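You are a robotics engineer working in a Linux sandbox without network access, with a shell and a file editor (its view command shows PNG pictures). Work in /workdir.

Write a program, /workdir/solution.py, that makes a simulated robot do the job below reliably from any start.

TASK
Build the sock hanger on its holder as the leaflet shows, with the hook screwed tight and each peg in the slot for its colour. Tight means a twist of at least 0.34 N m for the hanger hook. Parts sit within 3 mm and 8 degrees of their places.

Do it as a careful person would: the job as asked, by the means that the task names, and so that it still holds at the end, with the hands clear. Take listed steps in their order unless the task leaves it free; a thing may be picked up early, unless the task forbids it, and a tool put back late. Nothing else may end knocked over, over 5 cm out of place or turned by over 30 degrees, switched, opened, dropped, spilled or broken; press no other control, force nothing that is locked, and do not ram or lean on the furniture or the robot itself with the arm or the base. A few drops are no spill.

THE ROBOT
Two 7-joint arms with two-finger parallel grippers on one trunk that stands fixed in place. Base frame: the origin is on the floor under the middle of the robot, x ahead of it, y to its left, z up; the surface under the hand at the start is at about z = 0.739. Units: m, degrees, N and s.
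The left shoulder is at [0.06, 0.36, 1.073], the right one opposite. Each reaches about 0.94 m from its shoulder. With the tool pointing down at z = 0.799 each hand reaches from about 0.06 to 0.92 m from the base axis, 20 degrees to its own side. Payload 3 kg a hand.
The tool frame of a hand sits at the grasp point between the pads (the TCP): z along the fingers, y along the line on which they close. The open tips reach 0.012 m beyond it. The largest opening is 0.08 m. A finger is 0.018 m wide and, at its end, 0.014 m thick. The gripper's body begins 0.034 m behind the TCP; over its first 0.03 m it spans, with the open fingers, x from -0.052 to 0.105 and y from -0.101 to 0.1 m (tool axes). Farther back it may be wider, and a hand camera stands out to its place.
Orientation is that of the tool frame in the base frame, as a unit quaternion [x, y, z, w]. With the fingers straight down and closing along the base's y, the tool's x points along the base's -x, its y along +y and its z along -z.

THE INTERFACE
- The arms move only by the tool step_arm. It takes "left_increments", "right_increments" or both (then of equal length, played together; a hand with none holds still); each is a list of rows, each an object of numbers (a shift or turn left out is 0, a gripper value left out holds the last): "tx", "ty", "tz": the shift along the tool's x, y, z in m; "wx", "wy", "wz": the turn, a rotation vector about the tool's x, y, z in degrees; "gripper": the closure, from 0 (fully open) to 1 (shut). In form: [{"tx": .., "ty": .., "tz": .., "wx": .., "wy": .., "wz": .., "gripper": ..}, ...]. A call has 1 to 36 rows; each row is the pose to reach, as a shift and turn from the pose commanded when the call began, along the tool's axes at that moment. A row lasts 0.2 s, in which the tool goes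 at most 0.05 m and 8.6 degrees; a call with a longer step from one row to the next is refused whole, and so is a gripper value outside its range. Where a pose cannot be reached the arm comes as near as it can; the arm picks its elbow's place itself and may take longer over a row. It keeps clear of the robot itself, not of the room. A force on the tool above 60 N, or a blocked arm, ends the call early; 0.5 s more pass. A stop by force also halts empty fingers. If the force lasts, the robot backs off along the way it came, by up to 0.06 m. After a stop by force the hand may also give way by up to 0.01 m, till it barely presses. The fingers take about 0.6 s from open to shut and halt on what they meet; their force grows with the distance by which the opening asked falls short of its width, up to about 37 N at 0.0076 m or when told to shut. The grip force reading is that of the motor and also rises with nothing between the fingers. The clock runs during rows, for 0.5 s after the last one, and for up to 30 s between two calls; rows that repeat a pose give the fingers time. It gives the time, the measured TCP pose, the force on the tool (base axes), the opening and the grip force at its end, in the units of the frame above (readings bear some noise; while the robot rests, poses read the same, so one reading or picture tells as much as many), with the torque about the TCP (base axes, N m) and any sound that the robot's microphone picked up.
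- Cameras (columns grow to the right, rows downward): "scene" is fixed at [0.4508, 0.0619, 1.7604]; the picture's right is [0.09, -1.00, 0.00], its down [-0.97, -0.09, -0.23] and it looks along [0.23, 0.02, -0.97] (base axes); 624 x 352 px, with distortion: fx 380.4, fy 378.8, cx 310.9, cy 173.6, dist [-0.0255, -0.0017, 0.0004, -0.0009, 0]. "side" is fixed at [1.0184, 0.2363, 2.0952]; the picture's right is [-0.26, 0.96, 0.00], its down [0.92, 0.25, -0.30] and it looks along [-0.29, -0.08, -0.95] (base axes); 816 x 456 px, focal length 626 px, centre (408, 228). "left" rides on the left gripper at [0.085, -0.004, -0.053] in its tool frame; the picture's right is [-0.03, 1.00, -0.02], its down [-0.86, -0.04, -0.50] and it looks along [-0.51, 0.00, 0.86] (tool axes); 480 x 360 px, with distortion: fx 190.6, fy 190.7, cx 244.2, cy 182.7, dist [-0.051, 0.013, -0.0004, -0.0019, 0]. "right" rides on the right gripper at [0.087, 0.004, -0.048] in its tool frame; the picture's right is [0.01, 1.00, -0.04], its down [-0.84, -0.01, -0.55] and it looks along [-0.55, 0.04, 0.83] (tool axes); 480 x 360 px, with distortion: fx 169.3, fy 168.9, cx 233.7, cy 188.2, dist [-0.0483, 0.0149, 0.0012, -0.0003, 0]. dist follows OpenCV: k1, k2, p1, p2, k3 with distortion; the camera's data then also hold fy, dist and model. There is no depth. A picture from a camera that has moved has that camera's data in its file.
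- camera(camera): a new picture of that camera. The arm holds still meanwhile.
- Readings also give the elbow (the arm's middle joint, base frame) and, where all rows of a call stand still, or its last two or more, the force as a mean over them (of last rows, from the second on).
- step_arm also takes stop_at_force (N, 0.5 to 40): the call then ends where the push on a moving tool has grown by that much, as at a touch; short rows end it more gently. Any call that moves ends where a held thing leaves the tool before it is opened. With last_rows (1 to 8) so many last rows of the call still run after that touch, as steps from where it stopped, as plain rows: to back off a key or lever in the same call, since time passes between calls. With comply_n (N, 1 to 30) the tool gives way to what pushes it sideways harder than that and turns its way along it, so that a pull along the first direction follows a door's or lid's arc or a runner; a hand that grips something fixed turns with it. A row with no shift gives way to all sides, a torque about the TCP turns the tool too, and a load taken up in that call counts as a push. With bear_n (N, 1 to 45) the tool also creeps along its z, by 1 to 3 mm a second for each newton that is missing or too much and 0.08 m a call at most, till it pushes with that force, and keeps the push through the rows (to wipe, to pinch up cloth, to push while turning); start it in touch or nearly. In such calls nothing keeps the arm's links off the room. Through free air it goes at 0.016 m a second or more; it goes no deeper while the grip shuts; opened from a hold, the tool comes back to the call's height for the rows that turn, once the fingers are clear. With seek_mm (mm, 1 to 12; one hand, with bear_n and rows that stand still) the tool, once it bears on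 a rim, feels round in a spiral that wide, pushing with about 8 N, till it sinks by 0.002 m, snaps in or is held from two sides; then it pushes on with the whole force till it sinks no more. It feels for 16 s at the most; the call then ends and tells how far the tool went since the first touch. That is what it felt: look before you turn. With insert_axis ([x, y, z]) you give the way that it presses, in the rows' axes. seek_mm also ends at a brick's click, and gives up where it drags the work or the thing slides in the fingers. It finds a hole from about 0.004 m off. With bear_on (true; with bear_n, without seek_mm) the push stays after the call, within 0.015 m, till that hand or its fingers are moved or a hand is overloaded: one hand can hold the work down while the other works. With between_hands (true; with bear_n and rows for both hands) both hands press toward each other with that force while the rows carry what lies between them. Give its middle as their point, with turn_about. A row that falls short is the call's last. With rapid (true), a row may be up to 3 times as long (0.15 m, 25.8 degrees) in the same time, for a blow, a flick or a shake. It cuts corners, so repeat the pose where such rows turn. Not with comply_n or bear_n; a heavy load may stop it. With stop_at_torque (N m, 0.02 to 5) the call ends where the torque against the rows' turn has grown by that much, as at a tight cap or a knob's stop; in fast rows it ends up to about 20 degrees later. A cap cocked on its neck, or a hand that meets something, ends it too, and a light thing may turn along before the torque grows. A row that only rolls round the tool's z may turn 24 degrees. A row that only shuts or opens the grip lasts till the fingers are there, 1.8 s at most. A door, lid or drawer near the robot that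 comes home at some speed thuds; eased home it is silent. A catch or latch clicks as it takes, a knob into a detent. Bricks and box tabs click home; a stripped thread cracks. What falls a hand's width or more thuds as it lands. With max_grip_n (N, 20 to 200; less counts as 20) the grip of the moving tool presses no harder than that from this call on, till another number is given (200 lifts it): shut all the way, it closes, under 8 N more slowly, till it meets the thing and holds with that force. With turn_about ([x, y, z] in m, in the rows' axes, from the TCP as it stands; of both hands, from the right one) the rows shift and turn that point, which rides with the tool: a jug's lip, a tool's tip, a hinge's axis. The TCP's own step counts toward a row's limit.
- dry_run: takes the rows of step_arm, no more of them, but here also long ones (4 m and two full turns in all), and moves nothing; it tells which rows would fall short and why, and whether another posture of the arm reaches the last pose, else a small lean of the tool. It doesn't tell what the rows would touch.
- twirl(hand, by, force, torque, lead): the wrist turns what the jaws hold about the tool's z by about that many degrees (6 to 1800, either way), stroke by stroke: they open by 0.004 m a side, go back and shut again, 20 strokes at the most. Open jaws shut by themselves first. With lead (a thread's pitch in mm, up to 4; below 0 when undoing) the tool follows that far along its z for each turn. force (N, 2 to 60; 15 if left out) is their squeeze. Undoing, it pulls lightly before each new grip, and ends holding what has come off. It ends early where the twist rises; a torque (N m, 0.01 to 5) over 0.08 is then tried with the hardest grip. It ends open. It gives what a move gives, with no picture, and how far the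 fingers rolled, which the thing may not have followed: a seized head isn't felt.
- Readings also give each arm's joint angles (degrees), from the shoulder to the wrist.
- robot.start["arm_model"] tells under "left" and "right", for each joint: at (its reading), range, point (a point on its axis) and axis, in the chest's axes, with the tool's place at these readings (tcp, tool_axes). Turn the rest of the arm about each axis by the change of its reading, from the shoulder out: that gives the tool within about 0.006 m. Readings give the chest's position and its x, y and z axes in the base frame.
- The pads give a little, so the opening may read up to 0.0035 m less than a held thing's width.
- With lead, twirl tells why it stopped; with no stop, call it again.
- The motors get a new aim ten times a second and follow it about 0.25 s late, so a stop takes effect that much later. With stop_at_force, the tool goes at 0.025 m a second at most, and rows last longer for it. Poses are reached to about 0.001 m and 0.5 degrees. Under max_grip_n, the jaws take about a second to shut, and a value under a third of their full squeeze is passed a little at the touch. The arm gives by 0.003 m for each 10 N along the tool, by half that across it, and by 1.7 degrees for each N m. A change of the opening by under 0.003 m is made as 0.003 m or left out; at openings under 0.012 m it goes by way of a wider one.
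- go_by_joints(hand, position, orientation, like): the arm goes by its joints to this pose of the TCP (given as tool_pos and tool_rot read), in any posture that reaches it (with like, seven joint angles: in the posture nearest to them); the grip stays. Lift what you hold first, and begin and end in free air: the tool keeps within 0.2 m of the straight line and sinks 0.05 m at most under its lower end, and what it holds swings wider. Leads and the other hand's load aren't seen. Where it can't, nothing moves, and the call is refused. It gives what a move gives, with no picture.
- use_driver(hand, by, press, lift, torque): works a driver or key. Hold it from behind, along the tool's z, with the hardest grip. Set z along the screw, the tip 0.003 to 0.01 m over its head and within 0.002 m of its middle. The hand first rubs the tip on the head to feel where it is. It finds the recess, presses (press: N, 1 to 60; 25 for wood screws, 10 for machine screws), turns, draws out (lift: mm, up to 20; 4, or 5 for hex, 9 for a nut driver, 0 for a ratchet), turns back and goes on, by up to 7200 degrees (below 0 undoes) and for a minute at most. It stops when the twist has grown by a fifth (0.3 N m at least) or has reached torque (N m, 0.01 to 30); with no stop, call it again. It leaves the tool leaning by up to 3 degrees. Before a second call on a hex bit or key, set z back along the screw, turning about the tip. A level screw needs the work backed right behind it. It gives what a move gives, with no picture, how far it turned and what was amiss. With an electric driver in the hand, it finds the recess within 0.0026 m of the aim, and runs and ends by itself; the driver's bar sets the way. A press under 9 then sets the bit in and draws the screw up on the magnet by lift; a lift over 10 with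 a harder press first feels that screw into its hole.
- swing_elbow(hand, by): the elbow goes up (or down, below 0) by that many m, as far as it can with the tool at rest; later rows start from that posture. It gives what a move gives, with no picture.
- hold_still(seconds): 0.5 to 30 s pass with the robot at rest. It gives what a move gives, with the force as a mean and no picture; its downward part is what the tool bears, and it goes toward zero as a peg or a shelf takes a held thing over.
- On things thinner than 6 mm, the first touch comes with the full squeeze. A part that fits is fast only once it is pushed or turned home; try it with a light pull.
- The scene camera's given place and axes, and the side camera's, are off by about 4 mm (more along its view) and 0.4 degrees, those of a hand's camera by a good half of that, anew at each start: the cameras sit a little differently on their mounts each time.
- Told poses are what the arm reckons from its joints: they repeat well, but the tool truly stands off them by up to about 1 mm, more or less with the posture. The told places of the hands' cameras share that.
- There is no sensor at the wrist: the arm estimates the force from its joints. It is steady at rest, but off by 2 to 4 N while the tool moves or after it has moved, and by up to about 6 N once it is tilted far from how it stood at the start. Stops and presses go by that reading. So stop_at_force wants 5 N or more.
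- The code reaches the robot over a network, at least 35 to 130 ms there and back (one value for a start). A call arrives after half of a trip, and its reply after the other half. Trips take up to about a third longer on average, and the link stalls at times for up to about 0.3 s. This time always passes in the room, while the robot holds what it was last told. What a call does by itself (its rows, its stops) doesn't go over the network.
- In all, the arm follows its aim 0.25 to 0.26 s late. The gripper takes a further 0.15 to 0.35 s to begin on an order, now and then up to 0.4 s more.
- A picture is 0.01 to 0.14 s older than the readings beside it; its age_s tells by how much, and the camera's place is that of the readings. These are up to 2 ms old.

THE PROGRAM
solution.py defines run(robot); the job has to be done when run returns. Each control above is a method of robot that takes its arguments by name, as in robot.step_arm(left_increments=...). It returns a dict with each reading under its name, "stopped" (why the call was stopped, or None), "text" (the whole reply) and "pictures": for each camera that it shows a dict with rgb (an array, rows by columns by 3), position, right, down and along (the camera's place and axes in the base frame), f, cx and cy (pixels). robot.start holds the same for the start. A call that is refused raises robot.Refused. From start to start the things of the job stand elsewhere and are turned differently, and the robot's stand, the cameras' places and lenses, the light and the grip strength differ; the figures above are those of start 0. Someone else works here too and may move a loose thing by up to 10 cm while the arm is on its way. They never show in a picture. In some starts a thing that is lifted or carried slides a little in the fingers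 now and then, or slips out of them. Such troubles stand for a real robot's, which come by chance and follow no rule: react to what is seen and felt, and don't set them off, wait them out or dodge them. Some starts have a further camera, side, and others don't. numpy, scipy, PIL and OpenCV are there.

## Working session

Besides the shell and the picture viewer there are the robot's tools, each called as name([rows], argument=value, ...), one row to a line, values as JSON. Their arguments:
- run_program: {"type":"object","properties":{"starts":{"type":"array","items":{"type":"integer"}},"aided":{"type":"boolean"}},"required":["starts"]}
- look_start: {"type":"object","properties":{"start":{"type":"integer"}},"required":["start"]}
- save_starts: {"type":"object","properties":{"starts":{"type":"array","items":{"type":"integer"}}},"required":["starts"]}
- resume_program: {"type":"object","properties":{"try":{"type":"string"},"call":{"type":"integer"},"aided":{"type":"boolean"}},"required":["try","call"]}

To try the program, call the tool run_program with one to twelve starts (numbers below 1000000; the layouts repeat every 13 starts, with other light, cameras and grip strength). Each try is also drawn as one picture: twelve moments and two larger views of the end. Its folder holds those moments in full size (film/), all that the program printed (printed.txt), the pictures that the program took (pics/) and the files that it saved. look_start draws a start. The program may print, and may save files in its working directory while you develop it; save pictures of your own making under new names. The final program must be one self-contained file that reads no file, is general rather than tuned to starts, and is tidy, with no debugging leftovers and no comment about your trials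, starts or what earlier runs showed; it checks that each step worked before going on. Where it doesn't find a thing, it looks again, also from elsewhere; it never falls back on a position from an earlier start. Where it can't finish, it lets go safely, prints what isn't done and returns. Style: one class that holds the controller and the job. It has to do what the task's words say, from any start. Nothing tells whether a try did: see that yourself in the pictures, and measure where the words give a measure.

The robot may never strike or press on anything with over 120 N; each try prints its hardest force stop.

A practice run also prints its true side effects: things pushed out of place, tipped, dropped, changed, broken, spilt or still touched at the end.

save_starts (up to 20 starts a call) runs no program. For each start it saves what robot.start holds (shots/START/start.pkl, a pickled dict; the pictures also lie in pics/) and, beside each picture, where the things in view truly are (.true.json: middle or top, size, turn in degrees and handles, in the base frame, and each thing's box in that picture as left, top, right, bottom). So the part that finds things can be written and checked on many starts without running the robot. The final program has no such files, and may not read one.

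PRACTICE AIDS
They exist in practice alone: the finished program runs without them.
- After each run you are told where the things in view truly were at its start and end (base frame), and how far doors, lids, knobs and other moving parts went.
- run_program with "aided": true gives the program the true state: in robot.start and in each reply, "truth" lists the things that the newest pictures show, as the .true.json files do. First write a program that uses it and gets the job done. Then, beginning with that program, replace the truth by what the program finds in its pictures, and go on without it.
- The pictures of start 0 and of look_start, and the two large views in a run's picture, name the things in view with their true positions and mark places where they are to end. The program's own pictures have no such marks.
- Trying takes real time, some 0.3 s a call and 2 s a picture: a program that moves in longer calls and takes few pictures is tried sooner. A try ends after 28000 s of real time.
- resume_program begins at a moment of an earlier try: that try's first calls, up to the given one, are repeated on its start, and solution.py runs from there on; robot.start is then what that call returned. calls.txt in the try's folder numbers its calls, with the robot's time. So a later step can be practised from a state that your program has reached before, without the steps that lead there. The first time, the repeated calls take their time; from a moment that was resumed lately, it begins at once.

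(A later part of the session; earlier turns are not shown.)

```bash
cd /workdir; dev/lg 019_start22 "=next_move" 26 170; echo; dev/lg 019_start23 "=next_move" 16 170; echo; dev/lg 019_start14 "=next_move.*hook" 30 170
```

```text
 =next_move move[30.5 right arm/white(752.0 -178.4 730.8|y65.3 t0.0) grip(-61.5 0.0 22.6|y84.7 t180.0) end(680.0 -470.0 730.8|y65.3 t0.0) final=station] cpu6.8
 #32 r 7r g80 [ 726.4 -233.8 812.7] F [-1.0, -1.1, -3.6] Tz 0.12 w79.9/0 t89 
 PIC 14 right
 refit arm 0.96 n239 /10 d [-0.1 -0.4 -0. ] [-0. -0. 0.] (751.9 -178.7 730.8|y65.4 t0.0) TRUE d[0.1 0.7 0.2] y65.0 t0
 #34 r 1r g24 [ 726.3 -233.9 812.8] F [-1.1, -1.0, -3.5] Tz 0.12 w24.4/0 t91 
 #35 r 1r [ 726.9 -234. 793.7] F [0.1, -0.4, -0.8] Tz 0.14 w24.4/0 t92 
 #36 r 9r {'saf': 9} [ 727.3 -234.4 765.2] F [-0.3, -0.3, -0.3] Tz 0.12 w24.4/0 t94 STOP r9 force
 =reach_for False 
 #37 r 4r [ 726.7 -234.5 810.4] F [-0.5, -0.6, -1.1] Tz 0.13 w24.4/0 t96 
 =pick False 
 =next_move move[30.9 right arm/white(751.9 -178.7 730.8|y65.4 t0.0) grip(61.5 -0.0 22.6|y54.6 t180.0) end(680.0 -470.0 730.8|y-174.6 t0.0) final=station] cpu7.2
 #38 r 4r g80 [ 777.5 -123.2 813. ] F [-0.8, 0.0, -2.9] Tz 0.08 w79.9/0 t104 
 PIC 15 right
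 refit arm 0.91 n192 /10 d [ 1.4 0.8 -0. ] [-0. -0. 0.1] (753.3 -177.9 730.8|y65.4 t0.0) TRUE d[-0.3 -0.1 0.2] y65.0 t0
 #40 r 1r g24 [ 777. -122.4 812.4] F [-0.2, 0.3, -0.7] Tz 0.1 w23.8/0 t106 
 #41 r 1r [ 779.3 -121.8 793.3] F [-0.3, -1.9, 0.1] Tz 0.13 w23.8/0 t107 
 #42 r 8r {'saf': 9} [ 779.2 -121.7 765.3] F [-0.3, -1.3, 0.9] Tz 0.11 w23.8/0 t109 STOP r8 force
 =reach_for False 
 #43 r 4r [ 778.5 -122.4 809.7] F [-2.0, -0.9, -2.4] Tz -0.01 w23.8/0 t110 
 =pick False 
 =next_move move[31.1 right arm/white(753.3 -177.9 730.8|y65.4 t0.0) grip(41.0 -0.0 22.6|y39.6 t180.0) end(770.0 -520.0 730.8|y-144.6 t0.0) final=station] cpu7.3
 #44 r 2r g80 [ 770. -140.9 813.4] F [1.2, 0.0, -0.9] Tz 0.11 w79.9/0 t119 
 PIC 16 right
 refit arm 0.95 n232 /10 d [ 0.3 -0.5 -0. ] [-0. 0. -0.2] (753.6 -178.4 730.8|y65.3 t0.0) TRUE d[0.4 0.4 0.2] y65.0 t0
 #46 r 1r g24 [ 770. -140.9 813.3] F [1.1, 0.0, -0.9] Tz 0.11 w24.4/0 t121 
 #47 r 2r [ 770.7 -141.8 793.6] F [-1.3, -0.2, -2.1] Tz 0.1 w24.4/0 t122 

 =next_move move[31.3 left arm/white(833.5 41.6 747.8|y-31.7 t0.0) grip(-63.5 0.0 23.2|y76.7 t180.0) end(750.0 370.0 747.8|y118.3 t0.0) final=station] cpu4.6
 #32 r 16r [ 551.3 -659.4 1059.6] F [1.3, -0.4, -0.8] Tz 0.01 w80.0/0 t89 
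 #33 l 17r g80 [778.7 74.3 830.6] F [-0.4, -0.4, -0.8] Tz -0.03 w80.0/0 t93 
 PIC 14 left
 refit arm 0.89 n155 /10 d [0.3 0.6 0. ] [-0. -0. 0.1] (833.8 42.1 747.8|y-31.6 t0.0) TRUE d[ 0.2 -0.1 -1.2] y-32.0 t0
 #35 l 1r g24 [779.5 75. 830.3] F [-0.6, -0.9, 1.6] Tz -0.02 w23.5/0 t95 
 #36 l 1r [780. 75.2 811.3] F [1.2, -0.8, 0.9] Tz 0.03 w23.5/0 t96 
 #37 l 9r {'saf': 9} [780.8 75.5 781.7] F [0.2, 0.1, 1.0] Tz -0.03 w23.5/0 t99 STOP r9 force
 =reach_for False 
 #38 l 4r [779.3 75.5 826.4] F [-1.4, -0.9, -0.6] Tz 0.03 w23.5/0 t100 
 =pick False 
 =next_move move[31.3 left arm/white(833.8 42.1 747.8|y-31.6 t0.0) grip(-63.5 0.0 23.2|y151.6 t180.0) end(750.0 370.0 747.8|y-31.6 t0.0) final=station] cpu4.5
 #39 l 14r g80 [778.9 75.4 830.9] F [-0.3, 0.2, 1.5] Tz 0.14 w80.0/0 t108 
 PIC 15 left
 refit arm 0.91 n191 /10 d [ 0.4 -0.4 -0. ] [ 0. 0. -0.1] (834.1 41.7 747.8|y-31.7 t0.0) TRUE d[ 0.9 0.3 -1.2] y-32.0 t0
 #41 l 1r g24 [779. 75.7 830.7] F [0.0, 0.2, 1.9] Tz 0.2 w24.0/0 t110 

 =next_move move[46.4 left hook/teal(889.0 267.6 761.2|y32.9 t92.9) grip(7.9 -0.0 14.0|y-135.1 t64.2) end(717.6 366.2 759.6|y-87.1 t92.9) final=station] cpu2.3
 #97 l 10r g80 [901.2 276.3 827.4] F [-1.2, -2.0, 0.2] Tz 0.0 w79.5/0 t180 
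 PIC 26 left
 refit hook 0.90 n162 /1 d [ 0.7 0.1 -0. ] [-0.7 0.5 0.2] (889.7 267.7 761.2|y38.4 t93.7) 
 #99 l 1r g24 [901. 276.3 827.3] F [-1.1, -2.0, 0.4] Tz -0.01 w24.3/0 t182 
 #100 l 1r [901.3 276.7 807.3] F [-0.7, 0.2, -0.2] Tz -0.13 w24.3/0 t183 
 #101 l 8r {'saf': 9} [901.6 275.4 798.3] F [-1.6, -1.1, 1.7] Tz -0.17 w24.3/0 t184 STOP r5 force
 =reach_for False 
 #102 l 4r [900.6 276.6 842.4] F [-2.1, -1.6, -0.5] Tz -0.09 w24.3/0 t186 
 =pick False 
 =next_move move[46.7 left hook/teal(889.7 267.7 761.2|y38.4 t93.7) grip(7.9 -0.0 13.8|y-127.4 t69.3) end(717.6 366.2 759.9|y-81.6 t93.7) final=station] cpu2.2
 #103 l 2r g80 [901. 277.2 828.1] F [-1.7, -2.2, 0.9] Tz -0.17 w80.1/0 t189 
 PIC 27 left
 refit hook 0.30 n58 /1 d [0. 0. 0.] [0. 0. 0.] (889.7 267.7 761.2|y38.4 t93.7) 
 =confirm False 
 search hook/teal(889.7 267.7 761.2|y38.4 t93.7)
 look_at [0.8897 0.2677 0.7334] 0.3 -50
 #105 l 6r g80 [820.5 352.2 912.8] F [0.1, -2.0, 0.0] Tz -0.16 w80.1/0 t191 
 PIC 28 left
 look_at [0.8897 0.2677 0.7334] 0.3 50
 #107 l 11r g80 [796.2 213.6 913.2] F [-1.2, -2.3, -0.1] Tz -0.07 w80.1/0 t194 
 PIC 29 left
 =next_move move[72.7 left hook/teal(872.9 306.6 759.8|y111.8 t107.2) grip(0.0 6.6 12.3|y-55.1 t59.0) end(694.2 224.5 759.2|y21.8 t107.2) final=station] cpu2.2
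 #109 l 7r g80 [886.2 312.2 822.4] F [0.6, -2.4, 0.8] Tz -0.11 w80.1/0 t199 
 PIC 30 left
 refit hook 0.82 n98 /1 d [-0.3 -0.4 0.3] [ 1. 0.4 -0.5] (872.6 306.2 760.1|y111.3 t107.3) 
 #111 l 1r g24 [886.1 311.9 822.2] F [0.6, -2.5, 0.6] Tz -0.11 w24.3/0 t201 
 #112 l 1r [885.2 311.8 803.7] F [0.7, -2.0, 0.6] Tz -0.04 w24.3/0 t202 
 #113 l 9r {'saf': 9} [886.2 311.3 795.7] F [-0.5, -1.7, 3.4] Tz -0.12 w24.3/0 t203 STOP r5 force
 =reach_for False 
```

```bash
cd /workdir; grep -n "=next_move\|search\|=pick\|=deliver" runs/019_start15/log.txt | sed 's/  */ /g' | cut -c1-190 | grep -v "True" | head -24; echo;  grep -n "=next_move\|search\|=pick\|=deliver" runs/019_start21/log.txt | sed 's/  */ /g' | cut -c1-190 | grep -v True | tail -8; dev/lg 019_start19 "square_up" 200 130 | grep "refit\|swing\|PROBE\|tighten\|square"; dev/lg 019_start19 PROBE 12 130
```

```text
92: =next_move move[43.1 left hub/teal(923.9 542.3 736.9|y103.8 t0.0) grip(0.0 0.0 57.6|y46.2 t146.8) end(670.0 510.0 736.9|y43.8 t0.0) final=station] cpu2.9
127: search hub/teal(670.0 510.1 737.8|y44.0 t0.1)
141: =next_move move[0.0 left hub/teal(679.3 513.4 736.9|y49.5 t0.0) grip(0.0 0.0 27.2|y90.0 t180.0) end(724.4 163.3 787.5|y49.8 t0.0) final=hub] 
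195: =next_move move[2.9 left arm/white(575.9 252.1 736.9|y-39.8 t0.0) grip(-34.7 0.0 22.7|y180.0 t170.0) end(787.2 111.4 804.5|y-39.8 t0.0) final=arm 4] cpu3.4
241: =next_move move[0.7 left arm/white(702.5 336.5 736.9|y81.5 t0.0) grip(-19.8 0.0 21.4|y-0.0 t180.0) end(777.8 225.5 804.5|y49.7 t0.0) final=arm 1] 
287: =next_move move[0.0 left arm/white(772.8 505.9 736.9|y-87.3 t0.0) grip(-19.8 0.0 21.4|y180.0 t180.0) end(672.1 101.4 804.5|y-130.4 t0.0) final=arm 3] 
333: =next_move move[0.0 left arm/white(650.6 355.9 736.9|y81.9 t0.0) grip(-19.8 0.0 21.4|y-0.0 t180.0) end(662.7 215.3 804.5|y140.0 t0.0) final=arm 2] 
381: =next_move move[21.3 left hook/teal(581.9 103.4 765.1|y129.1 t94.3) grip(17.7 0.0 43.8|y180.0 t90.0) end(773.4 535.5 763.1|y-80.9 t94.3) final=station] 
451: =deliver False 
484: =next_move move[13.5 left hook/teal(706.6 314.5 763.0|y99.4 t94.2) grip(5.3 0.0 73.8|y-0.0 t135.0) end(710.0 330.0 736.9|y90.0 t0.0) final=station] 
495: search hook/teal(706.6 314.5 763.0|y99.4 t94.2)
509: =next_move move[68.7 left hook/teal(699.7 317.7 762.4|y-20.0 t94.3) grip(-21.7 -3.2 53.2|y130.6 t85.7) end(706.0 314.7 762.4|y-20.0 t94.3) final=station] cpu2.3
526: =pick False 
528: =next_move move[68.7 left hook/teal(699.9 318.6 762.0|y-17.4 t92.9) grip(13.9 -3.1 53.3|y128.2 t87.1) end(706.2 314.6 762.3|y-17.4 t92.9) final=station] cpu2.3
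538: search hook/teal(699.9 318.6 762.0|y-17.4 t92.9)
552: =next_move move[68.7 left hook/teal(691.4 329.8 762.9|y158.5 t107.3) grip(0.2 9.0 69.6|y-21.5 t72.7) end(704.5 315.9 762.0|y158.5 t107.3) final=station] cpu2.5
569: =pick False 
571: =next_move move[68.7 left hook/teal(691.3 329.8 763.2|y158.1 t107.4) grip(0.3 9.1 69.5|y35.6 t72.6) end(704.5 315.9 762.0|y158.1 t107.4) final=station] cpu2.5
588: =pick False 
590: =next_move move[68.7 left hook/teal(688.5 333.1 763.1|y155.7 t107.2) grip(0.3 8.9 69.6|y-15.4 t72.8) end(703.9 316.1 762.0|y155.7 t107.2) final=station] cpu2.6
607: =pick False 
609: =next_move move[68.7 left hook/teal(690.8 331.1 763.4|y156.8 t107.9) grip(0.2 9.1 69.4|y64.7 t72.1) end(704.2 316.1 762.6|y156.8 t107.9) final=station] cpu2.5
626: =pick False 
628: =next_move move[68.7 left hook/teal(688.8 334.8 763.2|y153.7 t107.4) grip(0.2 9.1 69.5|y-0.1 t72.6) end(703.4 316.4 762.0|y153.7 t107.4) final=station] cpu2.9

513: =next_move move[68.7 left hook/teal(694.8 337.8 774.2|y-79.1 t107.5) grip(-17.7 4.8 51.9|y177.9 t72.5) end(694.8 332.9 774.0|y-79.1 t107.5) final=station] cpu2.2
530: =pick False 
532: =next_move move[68.7 left hook/teal(695.3 336.1 774.1|y-80.2 t106.4) grip(0.1 4.8 12.4|y121.3 t73.6) end(694.9 332.7 774.0|y-80.2 t106.4) final=station] cpu2.2
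549: =pick False 
551: =next_move move[68.7 left hook/teal(695.1 335.4 774.2|y-79.3 t105.6) grip(0.1 4.8 12.5|y74.4 t74.4) end(694.9 332.9 774.0|y-79.3 t105.6) final=station] cpu2.4
568: =pick False 
570: =next_move move[68.7 left hook/teal(693.7 335.5 774.5|y-75.5 t106.5) grip(-17.6 4.8 51.9|y-165.9 t73.5) end(694.6 333.9 774.0|y-75.5 t106.5) final=station] cpu2.5
605: search hook/teal(695.0 334.2 772.4|y-75.3 t106.6)
square_up
 refit holder 0.78 n141 /3 d [0.9 0.1 0. ] [-0. 0. -0.] (719.5 64.8 735.2|y46.3 t0.0) 
 refit arm 0.92 n136 /8 d [-1.1 0.1 -0. ] [-0. 0. 1.3] (776.5 125.5 805.0|y47.5 t0.0) TRUE d[-0.5 0.5 -1.6] y48.0 t0
 refit arm 0.98 n163 /8 d [ 1. 1. -0.] [-0. -0. -0.9] (659.8 123.3 805.0|y135.9 t0.0) TRUE d[-0.8 -0.3 -1.6] y136.0 t0
 refit arm 0.97 n161 /8 d [0.9 0.8 0. ] [0. 0. 0.1] (661.2 4.5 805.0|y-133.5 t0.0) TRUE d[-0.2 -0.5 -1.6] y-133.0 t0
 refit arm 0.89 n131 /8 d [-0.7 -0.1 -0. ] [ 0. 0. -0.] (779.4 6.6 805.0|y-43.4 t0.0) TRUE d[ 0.6 -0.6 -1.6] y-43.0 t0
 swing arm 1
 refit holder 0.77 n171 /3 d [-0.7 -0.6 0. ] [-0. -0. -0.1] (718.8 64.2 735.2|y46.2 t0.0) 
 refit arm 0.94 n166 /8 d [ 0.2 -0.7 0. ] [ 0. 0. -1.2] (776.7 124.8 805.0|y46.2 t0.0) TRUE d[ 0.3 0.2 -1.6] y46.0 t0
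 refit arm 0.85 n184 /8 d [-3.5 -2.6 0. ] [0. 0. 2.6] (656.3 120.7 805.0|y138.4 t0.0) TRUE d[-0.3 0.3 -1.6] y138.0 t0
 refit arm 0.96 n209 /8 d [ 1.6 -3. 0. ] [-0. 0. 2.5] (662.8 1.6 805.0|y-131.0 t0.0) TRUE d[ 0.2 0.4 -1.6] y-131.0 t0
 refit arm 0.95 n159 /8 d [2. 2.2 0. ] [-0. -0. 2.4] (781.4 8.8 805.0|y-41.0 t0.0) TRUE d[ 0.6 0.2 -1.6] y-41.0 t0
 swing arm 4
 refit holder 0.89 n209 /3 d [ 0.3 0.1 -0. ] [-0. 0. 0.] (719.1 64.3 735.2|y46.3 t0.0) 
 refit arm 1.00 n138 /8 d [ 0. -0.2 -0. ] [-0. 0. -0.] (776.7 124.5 805.0|y46.2 t0.0) TRUE d[ 1.3 0.5 -1.6] y46.0 t0
 refit arm 0.91 n204 /8 d [ 1. -0.1 -0. ] [-0. -0. -0.2] (657.3 120.6 805.0|y138.3 t0.0) TRUE d[-0.3 0.4 -1.6] y138.0 t0
 refit arm 0.97 n207 /8 d [ 0.7 0.5 -0. ] [ 0. -0. -0.] (663.5 2.1 805.0|y-131.0 t0.0) TRUE d[-0.5 -0.1 -1.6] y-131.0 t0
 refit arm 0.96 n188 /8 d [-2.2 -2.1 -0. ] [ 0. 0. -3.1] (779.2 6.7 805.0|y-44.0 t0.0) TRUE d[ 0.8 -0.7 -1.6] y-44.0 t0
 swing arm 3
 refit holder 0.86 n202 /3 d [-0.1 0.8 -0. ] [ 0. -0. 0.] (718.9 65.1 735.2|y46.3 t0.0) 
 refit arm 0.99 n133 /8 d [-0.8 -0. -0. ] [ 0. -0. 0.1] (776.0 124.5 805.0|y46.3 t0.0) TRUE d[ 1. -0.5 -1.6] y46.0 t0
 refit arm 0.96 n215 /8 d [-0.5 -0.1 -0. ] [-0. -0. -0.] (656.8 120.5 805.0|y138.2 t0.0) TRUE d[ 0.2 -0.5 -1.6] y138.0 t0
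 refit arm 0.97 n208 /8 d [-2.8 2.2 -0. ] [-0. 0. -2.6] (660.7 4.3 805.0|y-133.6 t0.0) TRUE d[ 0.3 -1.3 -1.6] y-134.0 t0
 refit arm 0.96 n188 /8 d [-0.6 0. -0. ] [-0. -0. 0.] (778.5 6.7 805.0|y-44.0 t0.0) TRUE d[ 1.5 -1.7 -1.6] y-44.0 t0
 swing arm 2
 refit holder 0.90 n205 /3 d [-0.1 -0.9 0. ] [-0. 0. 0.1] (718.8 64.2 735.2|y46.4 t0.0) 
 refit arm 0.97 n137 /8 d [-0. -0.9 -0. ] [-0. 0. -0.2] (775.9 123.6 805.0|y46.1 t0.0) TRUE d[ 1.1 0.4 -1.6] y46.0 t0
 refit arm 0.91 n202 /8 d [1.6 1.2 0. ] [ 0. 0. -2.3] (658.4 121.7 805.0|y136.0 t0.0) TRUE d[-0.4 0.3 -1.6] y136.0 t0
 refit arm 0.96 n205 /8 d [-0.4 -0.8 -0. ] [ 0. -0. -0.2] (660.3 3.6 805.0|y-133.8 t0.0) TRUE d[-0.3 0.4 -1.6] y-134.0 t0
 refit arm 0.94 n181 /8 d [-0.3 -1. 0. ] [ 0. -0. -0.1] (778.3 5.7 805.0|y-44.0 t0.0) TRUE d[ 0.7 -0.7 -1.6] y-44.0 t0
=square_up True cpu6.2
refit hook 0.82 n153 /1 d [-1. -0.6 0.3] [-0. -0. 4.4] (717.9 64.2 828.5|y175.6 t0.0) 
PROBE -0.14
tighten left -0.14
=tighten True 
square_up
 refit holder 0.68 n122 /3 d [ 0.3 0.5 -0. ] [ 0. -0. -0.1] (719.2 64.7 735.2|y46.3 t0.0) 
 refit arm 0.93 n139 /8 d [ 3.5 -1.7 0. ] [-0. 0. -2.5] (779.4 121.9 805.0|y43.6 t0.0) TRUE d[ 0.6 0.1 -1.6] y44.0 t0
 refit arm 0.97 n161 /8 d [3. 3.3 0. ] [ 0. 0. -2.4] (661.4 125.0 805.0|y133.6 t0.0) TRUE d[-0.4 0. -1.6] y134.0 t0
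 refit arm 0.96 n159 /8 d [-1.9 3.3 0. ] [-0. 0. -2.5] (658.4 6.9 805.0|y-136.3 t0.0) TRUE d[-0.4 -0.9 -1.6] y-136.0 t0
 refit arm 0.91 n135 /8 d [-1.7 -1.8 0. ] [ 0. 0. -2.2] (776.5 4.0 805.0|y-46.3 t0.0) TRUE d[ 0.5 -1. -1.6] y-46.0 t0
 swing arm 2
 refit holder 0.68 n143 /3 d [-0.3 0.4 0. ] [ 0. -0. -0.1] (718.9 65.1 735.2|y46.2 t0.0) 
 refit arm 0.93 n161 /8 d [-2.4 2.2 0. ] [ 0. -0. 2.1] (777.1 124.1 805.0|y45.7 t0.0) TRUE d[-0.1 -0.1 -1.6] y46.0 t0
 refit arm 0.94 n203 /8 d [-3. -2.3 0. ] [0. 0. 2.4] (658.4 122.7 805.0|y135.9 t0.0) TRUE d[-0.4 -0.7 -1.6] y136.0 t0
 refit arm 0.97 n210 /8 d [ 1.4 -2.5 0. ] [-0. 0. 2.] (659.8 4.4 805.0|y-134.3 t0.0) TRUE d[ 0.2 -0.4 -1.6] y-134.0 t0
 refit arm 0.94 n161 /8 d [ 1.8 1.7 -0. ] [0. 0. 2.] (778.4 5.7 805.0|y-44.3 t0.0) TRUE d[ 0.6 -0.7 -1.6] y-44.0 t0
=square_up True cpu2.3
PROBE -0.14
tighten left -0.14
 #399 l 1r [718. 64.3 902.4] F [0.3, -1.4, 0.5] Tz -0.1 w6.9/45 t662 
 #400 l 1r [718. 64.2 902.4] F [1.0, -1.4, 1.7] Tz -0.11 w6.9/45 t662 
 #401 l 1r [718.1 64.3 902.4] F [-0.2, -1.4, 2.1] Tz -0.11 w6.9/45 t663 
 #402 l 1r [718.1 64.6 902.4] F [-0.2, 0.3, 0.8] Tz -0.17 w6.9/45 t664 
 #403 l 1r [718.1 64.8 902.4] F [0.4, 0.2, 0.5] Tz 0.07 w6.9/46 t665 
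 #404 l 1r [718.1 64.8 902.4] F [0.7, -1.7, 0.3] Tz 0.28 w6.9/45 t665 
 #405 l 1r [718.1 64.8 902.4] F [0.7, -1.6, 0.2] Tz 0.22 w6.9/45 t666 
 #406 l 1r [718.1 64.8 902.4] F [0.2, -2.0, -0.6] Tz 0.34 w7.1/45 t667 
 #407 l 1r [718.1 64.8 902.4] F [0.2, -2.0, -0.5] Tz 0.32 w7.1/45 t668 
 #408 l 1r [718.1 64.8 902.4] F [0.3, -1.8, -0.5] Tz 0.24 w7.1/45 t668 
```

```bash
cd /workdir; grep -n "tighten" runs/019_start19/log.txt; awk '/^ *tighten/{p=1} p{for(i=1;i<=NF;i++) if($i=="Tz") printf "%s(%s) ",$(i+1),$(i+2)} /=tighten/{p=0; print ""}' runs/019_start19/log.txt | sed 's#/4[0-9]##g'; dev/lg 019_start15 "=next_move.*21.3" 125 150 | grep -v "PIC\|look_at\|=aim" | cut -c1-135
```

```text
611:      tighten left -0.155
637:      =tighten False 
642:      tighten left -0.155
668:      =tighten False 
689:      tighten left -0.165
693:      =tighten True 
849:tighten left -0.14
863:=tighten True 
-0.05(w6.9) -0.27(w6.9) -0.05(w6.9) -0.21(w6.9) -0.21(w6.9) -0.15(w6.9) -0.12(w6.9) -0.17(w6.9) -0.21(w6.9) -0.12(w6.9) -0.16(w6.9) -0.07(w6.9) -0.05(w6.9) -0.15(w6.9) -0.19(w6.9) -0.24(w6.9) -0.14(w6.9) -0.16(w6.9) -0.2(w6.9) -0.1(w6.9) -0.2(w6.9) -0.18(w6.9) -0.16(w6.9) -0.19(w6.9) -0.07(w6.9) 
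-0.25(w6.9) -0.14(w6.9) -0.15(w6.9) 0.03(w6.9) -0.24(w6.9) -0.35(w6.9) -0.17(w6.9) -0.18(w6.9) -0.05(w6.9) -0.07(w6.9) -0.2(w6.9) -0.23(w6.9) -0.09(w6.9) -0.14(w6.9) -0.14(w6.9) -0.09(w6.9) -0.17(w6.9) -0.16(w6.9) -0.02(w6.9) -0.19(w6.9) -0.16(w6.9) -0.19(w6.9) -0.25(w6.9) -0.18(w6.9) -0.05(w6.9) 
0.5(w7.1) 0.43(w7.1) 0.37(w7.3) 
-0.1(w6.9) -0.11(w6.9) -0.11(w6.9) -0.17(w6.9) 0.07(w6.9) 0.28(w6.9) 0.22(w6.9) 0.34(w7.1) 0.32(w7.1) 0.24(w7.1) 0.54(w7.1) 0.47(w7.1) 0.46(w7.1) 
 =next_move move[21.3 left hook/teal(581.9 103.4 765.1|y129.1 t94.3) grip(17.7 0.0 43.8|y180.0 t90.0) end(773.4 535.5 763.1|y-80.9 t94.
 #129 l 7r g80 [567.1 146.7 838.9] F [-2.0, 1.4, -0.7] Tz 0.17 w79.8/0 t249 
 refit hook 0.82 n153 /1 d [ 0.2 2.9 -0.3] [0.1 1.7 0.2] (582.1 106.2 764.8|y109.2 t93.7) 
 #131 l 1r g26 [567.3 146.6 839.1] F [-2.0, 1.4, -0.7] Tz 0.17 w26.3/0 t250 
 #132 l 1r [567.8 149.2 819.8] F [-1.8, 1.2, 0.6] Tz 0.02 w26.3/0 t251 
 #133 l 9r {'saf': 9} [568.9 148.5 779.8] F [-0.8, 0.7, -0.2] Tz -0.02 w26.3/0 t254 
 #134 l 1r g0 [568.8 148.6 779.8] F [-0.9, 0.7, -0.4] Tz -0.03 w6.4/40 t255 
 #135 l 3r [568.5 148.7 804.7] F [-1.2, 0.9, 0.4] Tz -0.22 w6.4/40 t256 
 deliver move[21.3 left hook/teal(582.4 106.1 789.8|y109.3 t93.6) grip(17.7 0.0 43.8|y180.0 t90.0) end(773.4 535.5 763.1|y-80.9 t94.3) 
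 #136 l 20r [744.2 454.6 882. ] F [-0.5, 0.8, 0.9] Tz -0.15 w6.4/40 t261 
 #137 l 6r [765.3 491.7 785.8] F [-1.9, 0.3, 0.2] Tz -0.08 w6.4/40 t262 
 held hook 0.80 n51 /1 d [-0.1 -0.4 -3.5] [-4.7 1. 0.2] (774.3 535.4 768.1|y-0.5 t89.6) 
 #139 l 1r [764.7 490.6 785.3] F [-1.2, 0.9, 0.9] Tz 0.02 w6.4/40 t264 
 held hook 0.77 n49 /1 d [ 0.3 0.6 -0. ] [-0.5 0.1 0. ] (774.6 536.1 771.2|y-77.1 t93.8) 
 #141 l 2r [763.8 489.8 784.1] F [-0.2, 1.2, -0.2] Tz 0.06 w6.4/40 t265 
 #142 l 1r {'saf': 7} [764.1 490. 780.6] F [0.2, 1.6, 2.4] Tz 0.14 w6.4/40 t266 
 #143 l 6r {'saf': 7.166666666666667} [763.8 489.5 780.6] F [-1.3, 0.5, 1.4] Tz 0.07 w6.4/40 t267 STOP r3 force
 =press 0.00385 
 =insert False 
 #144 l 1r [763.4 489.4 787.9] F [-0.3, 1.5, -0.2] Tz -0.1 w6.4/40 t268 
 #145 l 1r [763.8 489.9 784.9] F [-1.0, -0.2, -0.1] Tz -0.04 w6.4/40 t268 
 held hook 0.77 n49 /1 d [0.2 0.8 0.1] [ 0.3 -0.1 0. ] (773.3 536.4 771.5|y-78.7 t94.9) 
 #147 l 2r [763.4 488.8 784.6] F [-1.8, 0.9, 0.6] Tz -0.1 w6.4/40 t270 
 #148 l 1r {'saf': 7} [763.6 489.1 781.7] F [-1.1, 0.4, 0.5] Tz -0.01 w6.4/40 t270 
 #149 l 6r {'saf': 7.166666666666667} [764.2 489. 780.7] F [-1.9, 1.3, 0.7] Tz -0.06 w6.4/41 t272 STOP r4 force
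 =press 0.003731 
 =insert False 
 #150 l 1r [763. 489.4 787.7] F [-1.2, 0.9, -1.9] Tz -0.18 w6.4/40 t272 
 #151 l 1r [763.3 489.4 785.1] F [-0.8, 0.9, -1.0] Tz -0.03 w6.4/40 t273 
 held hook 0.77 n48 /1 d [ 0.2 0.5 -0.1] [-0.3 0.1 0. ] (773.5 536.3 771.3|y-81.9 t94.3) 
 #153 l 2r [762.5 488.6 784.9] F [-0.8, 0.6, -0.7] Tz -0.04 w6.4/40 t274 
 #154 l 1r {'saf': 7} [762.9 488.8 780.6] F [-0.7, 1.6, 0.8] Tz 0.06 w6.4/40 t275 
 #155 l 6r {'saf': 7.166666666666667} [763.7 488.8 780.6] F [-0.6, 1.5, 0.7] Tz 0.05 w6.4/40 t277 STOP r4 force
 =press 0.00376 
 =insert False 
 #156 l 1r [763. 488.8 788. ] F [-1.1, 0.6, 0.8] Tz -0.15 w6.4/40 t277 
 =deliver False 
 put_aside move[21.3 left hook/teal(773.2 535.7 774.1|y-80.6 t94.2) grip(17.7 0.0 43.8|y180.0 t90.0) end(773.4 535.5 763.1|y-80.9 t94.3
 deliver move[21.3 left hook/teal(773.2 535.7 774.1|y-80.6 t94.2) grip(17.7 0.0 43.8|y180.0 t90.0) end(706.6 314.5 763.0|y99.4 t94.2) f
 #157 l 20r [726.5 389.1 796. ] F [-1.8, 2.1, 0.0] Tz -0.17 w6.4/40 t282 
 #158 l 7r [716.6 361.4 785.2] F [-0.5, -0.8, 0.6] Tz 0.02 w6.4/41 t284 
 held hook 0.71 n50 /3 d [ 1. 0.7 -5.5] [ 3.1 -0.7 0.1] (707.8 315.2 765.9|y132.2 t91.1) 
 #160 l 1r [716.3 360.8 787.4] F [-1.0, 1.0, -0.2] Tz -0.12 w6.4/40 t285 
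 held hook 0.76 n47 /2 d [-0.9 -1. 4.9] [-1. 0.2 -0. ] (706.0 312.7 775.4|y94.9 t95.1) 
 #162 l 1r [717.4 362.7 783.6] F [-1.3, 0.6, 0.9] Tz 0.02 w6.4/40 t286 
 held hook 0.77 n50 /3 d [ 0.9 1.1 -3.8] [ 0.6 -0.1 -0. ] (708.1 315.9 767.3|y99.0 t93.9) 
 #164 l 2r [716.2 361.1 786.9] F [-1.2, 1.3, -0.6] Tz -0.05 w6.4/40 t287 
 #165 l 1r {'saf': 7} [716.1 361.1 783.3] F [-1.1, -0.4, 1.3] Tz 0.04 w6.4/40 t288 
 #166 l 6r {'saf': 7.166666666666667} [716.4 361.7 780.9] F [-0.5, 0.9, 1.0] Tz 0.1 w6.4/40 t290 STOP r5 force
 =press 0.001903 
 =insert True 
 =deliver True 
 #167 l 1r g26 [715.8 361.2 780.9] F [-0.5, 0.5, -1.1] Tz 0.06 w26.5/0 t291 
 #168 l 4r [715.8 362.3 825.1] F [-2.1, 2.1, 0.1] Tz -0.11 w26.5/0 t292 
 =next_move move[13.5 left hook/teal(706.6 314.5 763.0|y99.4 t94.2) grip(5.3 0.0 73.8|y-0.0 t135.0) end(710.0 330.0 736.9|y90.0 t0.0) f
 #169 l 20r g80 [721.8 383.4 823.3] F [-1.7, 1.2, 0.6] Tz 0.06 w79.9/0 t298 
 #170 l 3r g80 [722.5 387. 822.6] F [-2.2, 0.7, 1.8] Tz 0.14 w79.9/0 t299 
 refit hook 0.51 n111 /1 d [0. 0. 0.] [0. 0. 0.] (706.6 314.5 763.0|y99.4 t94.2) 
 =confirm False 
 search hook/teal(706.6 314.5 763.0|y99.4 t94.2)
 #172 l 18r g80 [664.1 364.4 946.6] F [-1.7, 1.2, -0.9] Tz -0.15 w79.9/0 t304 
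 #174 l 13r g80 [665. 264.2 946.7] F [-0.5, 2.2, -0.1] Tz -0.13 w79.9/0 t307 
 =next_move move[68.7 left hook/teal(699.7 317.7 762.4|y-20.0 t94.3) grip(-21.7 -3.2 53.2|y130.6 t85.7) end(706.0 314.7 762.4|y-20.0 t9
 #176 l 11r g80 [703.3 373.4 837.2] F [-1.4, 0.0, 0.4] Tz -0.1 w79.9/0 t313 
 refit hook 0.69 n153 /1 d [ 0.2 0.9 -0.4] [1.7 0.9 1. ] (699.9 318.6 762.0|y-17.4 t92.9) 
 #178 l 1r g24 [703.2 373.4 837.2] F [-0.7, -0.2, -0.4] Tz -0.04 w24.1/0 t315 
 #179 l 1r [702.1 374.1 818.2] F [-1.7, 0.4, -0.7] Tz 0.0 w24.1/0 t316 
 #180 l 8r {'saf': 9} [702. 374.2 787.8] F [-2.1, 0.4, 0.5] Tz 0.04 w24.1/0 t318 STOP r8 force
 =reach_for False 
 #181 l 4r [701.5 373.4 833.2] F [-2.5, 1.7, 0.1] Tz -0.22 w24.1/0 t320 
 =pick False 
 =next_move move[68.7 left hook/teal(699.9 318.6 762.0|y-17.4 t92.9) grip(13.9 -3.1 53.3|y128.2 t87.1) end(706.2 314.6 762.3|y-17.4 t92
 #182 l 4r g80 [723.4 366.9 810.5] F [-1.3, 1.4, 0.3] Tz 0.0 w79.9/0 t324 
 refit hook 0.34 n76 /1 d [0. 0. 0.] [0. 0. 0.] (699.9 318.6 762.0|y-17.4 t92.9) 
 =confirm False 
 search hook/teal(699.9 318.6 762.0|y-17.4 t92.9)
 #184 l 7r g80 [658. 368. 947.1] F [-1.7, 0.8, 1.0] Tz -0.15 w79.9/0 t326 
 #186 l 13r g80 [658.8 268.9 947.2] F [-0.4, 1.9, 1.0] Tz -0.11 w79.9/0 t330 
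 =next_move move[68.7 left hook/teal(691.4 329.8 762.9|y158.5 t107.3) grip(0.2 9.0 69.6|y-21.5 t72.7) end(704.5 315.9 762.0|y158.5 t107
 #188 l 5r g80 [716.4 394.3 810.7] F [-1.9, 1.5, 0.5] Tz -0.09 w79.9/0 t335 
 refit hook 0.82 n168 /1 d [-0.1 0. 0.3] [ 0. 0.4 -0.4] (691.3 329.8 763.2|y158.1 t107.4) 
 #190 l 1r g24 [716.4 393.9 811.1] F [-2.6, 2.3, 0.2] Tz -0.05 w24.2/0 t336 
 #191 l 1r [716.7 394.2 791.5] F [-0.2, 0.6, -0.7] Tz 0.13 w24.2/0 t337 
 #192 l 9r {'saf': 9} [717.6 394.1 758.6] F [-1.1, 0.7, 1.3] Tz -0.06 w24.4/0 t340 STOP r9 force
 =reach_for False 
 #193 l 4r [716.9 394.4 802.9] F [0.3, 0.7, 0.6] Tz -0.09 w24.2/0 t341 
 =pick False 
 =next_move move[68.7 left hook/teal(691.3 329.8 763.2|y158.1 t107.4) grip(0.3 9.1 69.5|y35.6 t72.6) end(704.5 315.9 762.0|y158.1 t107.
 #194 l 17r g80 [716. 394.2 811.3] F [0.4, 1.3, 0.9] Tz -0.03 w79.9/0 t348 
 refit hook 0.78 n173 /1 d [-2.8 3.3 -0.1] [ 0.2 0.2 -2.4] (688.5 333.1 763.1|y155.7 t107.2) 
 #196 l 1r g24 [716. 394. 811.5] F [0.6, 0.9, 0.7] Tz -0.03 w24.1/0 t350 
 #197 l 2r [716.2 396.2 790.8] F [-0.1, 1.6, 1.1] Tz 0.0 w24.1/0 t351 
 #198 l 8r {'saf': 9} [716.4 396.4 757.8] F [-0.2, 1.6, 0.8] Tz 0.13 w24.1/0 t353 STOP r8 force
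 =reach_for False 
 #199 l 4r [715.5 396.4 802.5] F [-1.5, -0.3, 0.6] Tz -0.18 w24.1/0 t355 
 =pick False 
 =next_move move[68.7 left hook/teal(688.5 333.1 763.1|y155.7 t107.2) grip(0.3 8.9 69.6|y-15.4 t72.8) end(703.9 316.1 762.0|y155.7 t107
 #200 l 16r g80 [716.5 396.8 811. ] F [-0.8, 1.5, -0.3] Tz 0.03 w79.5/0 t361 
 refit hook 0.86 n177 /1 d [ 2.3 -2. 0.3] [-0.9 -0.3 1.1] (690.8 331.1 763.4|y156.8 t107.9) 
```

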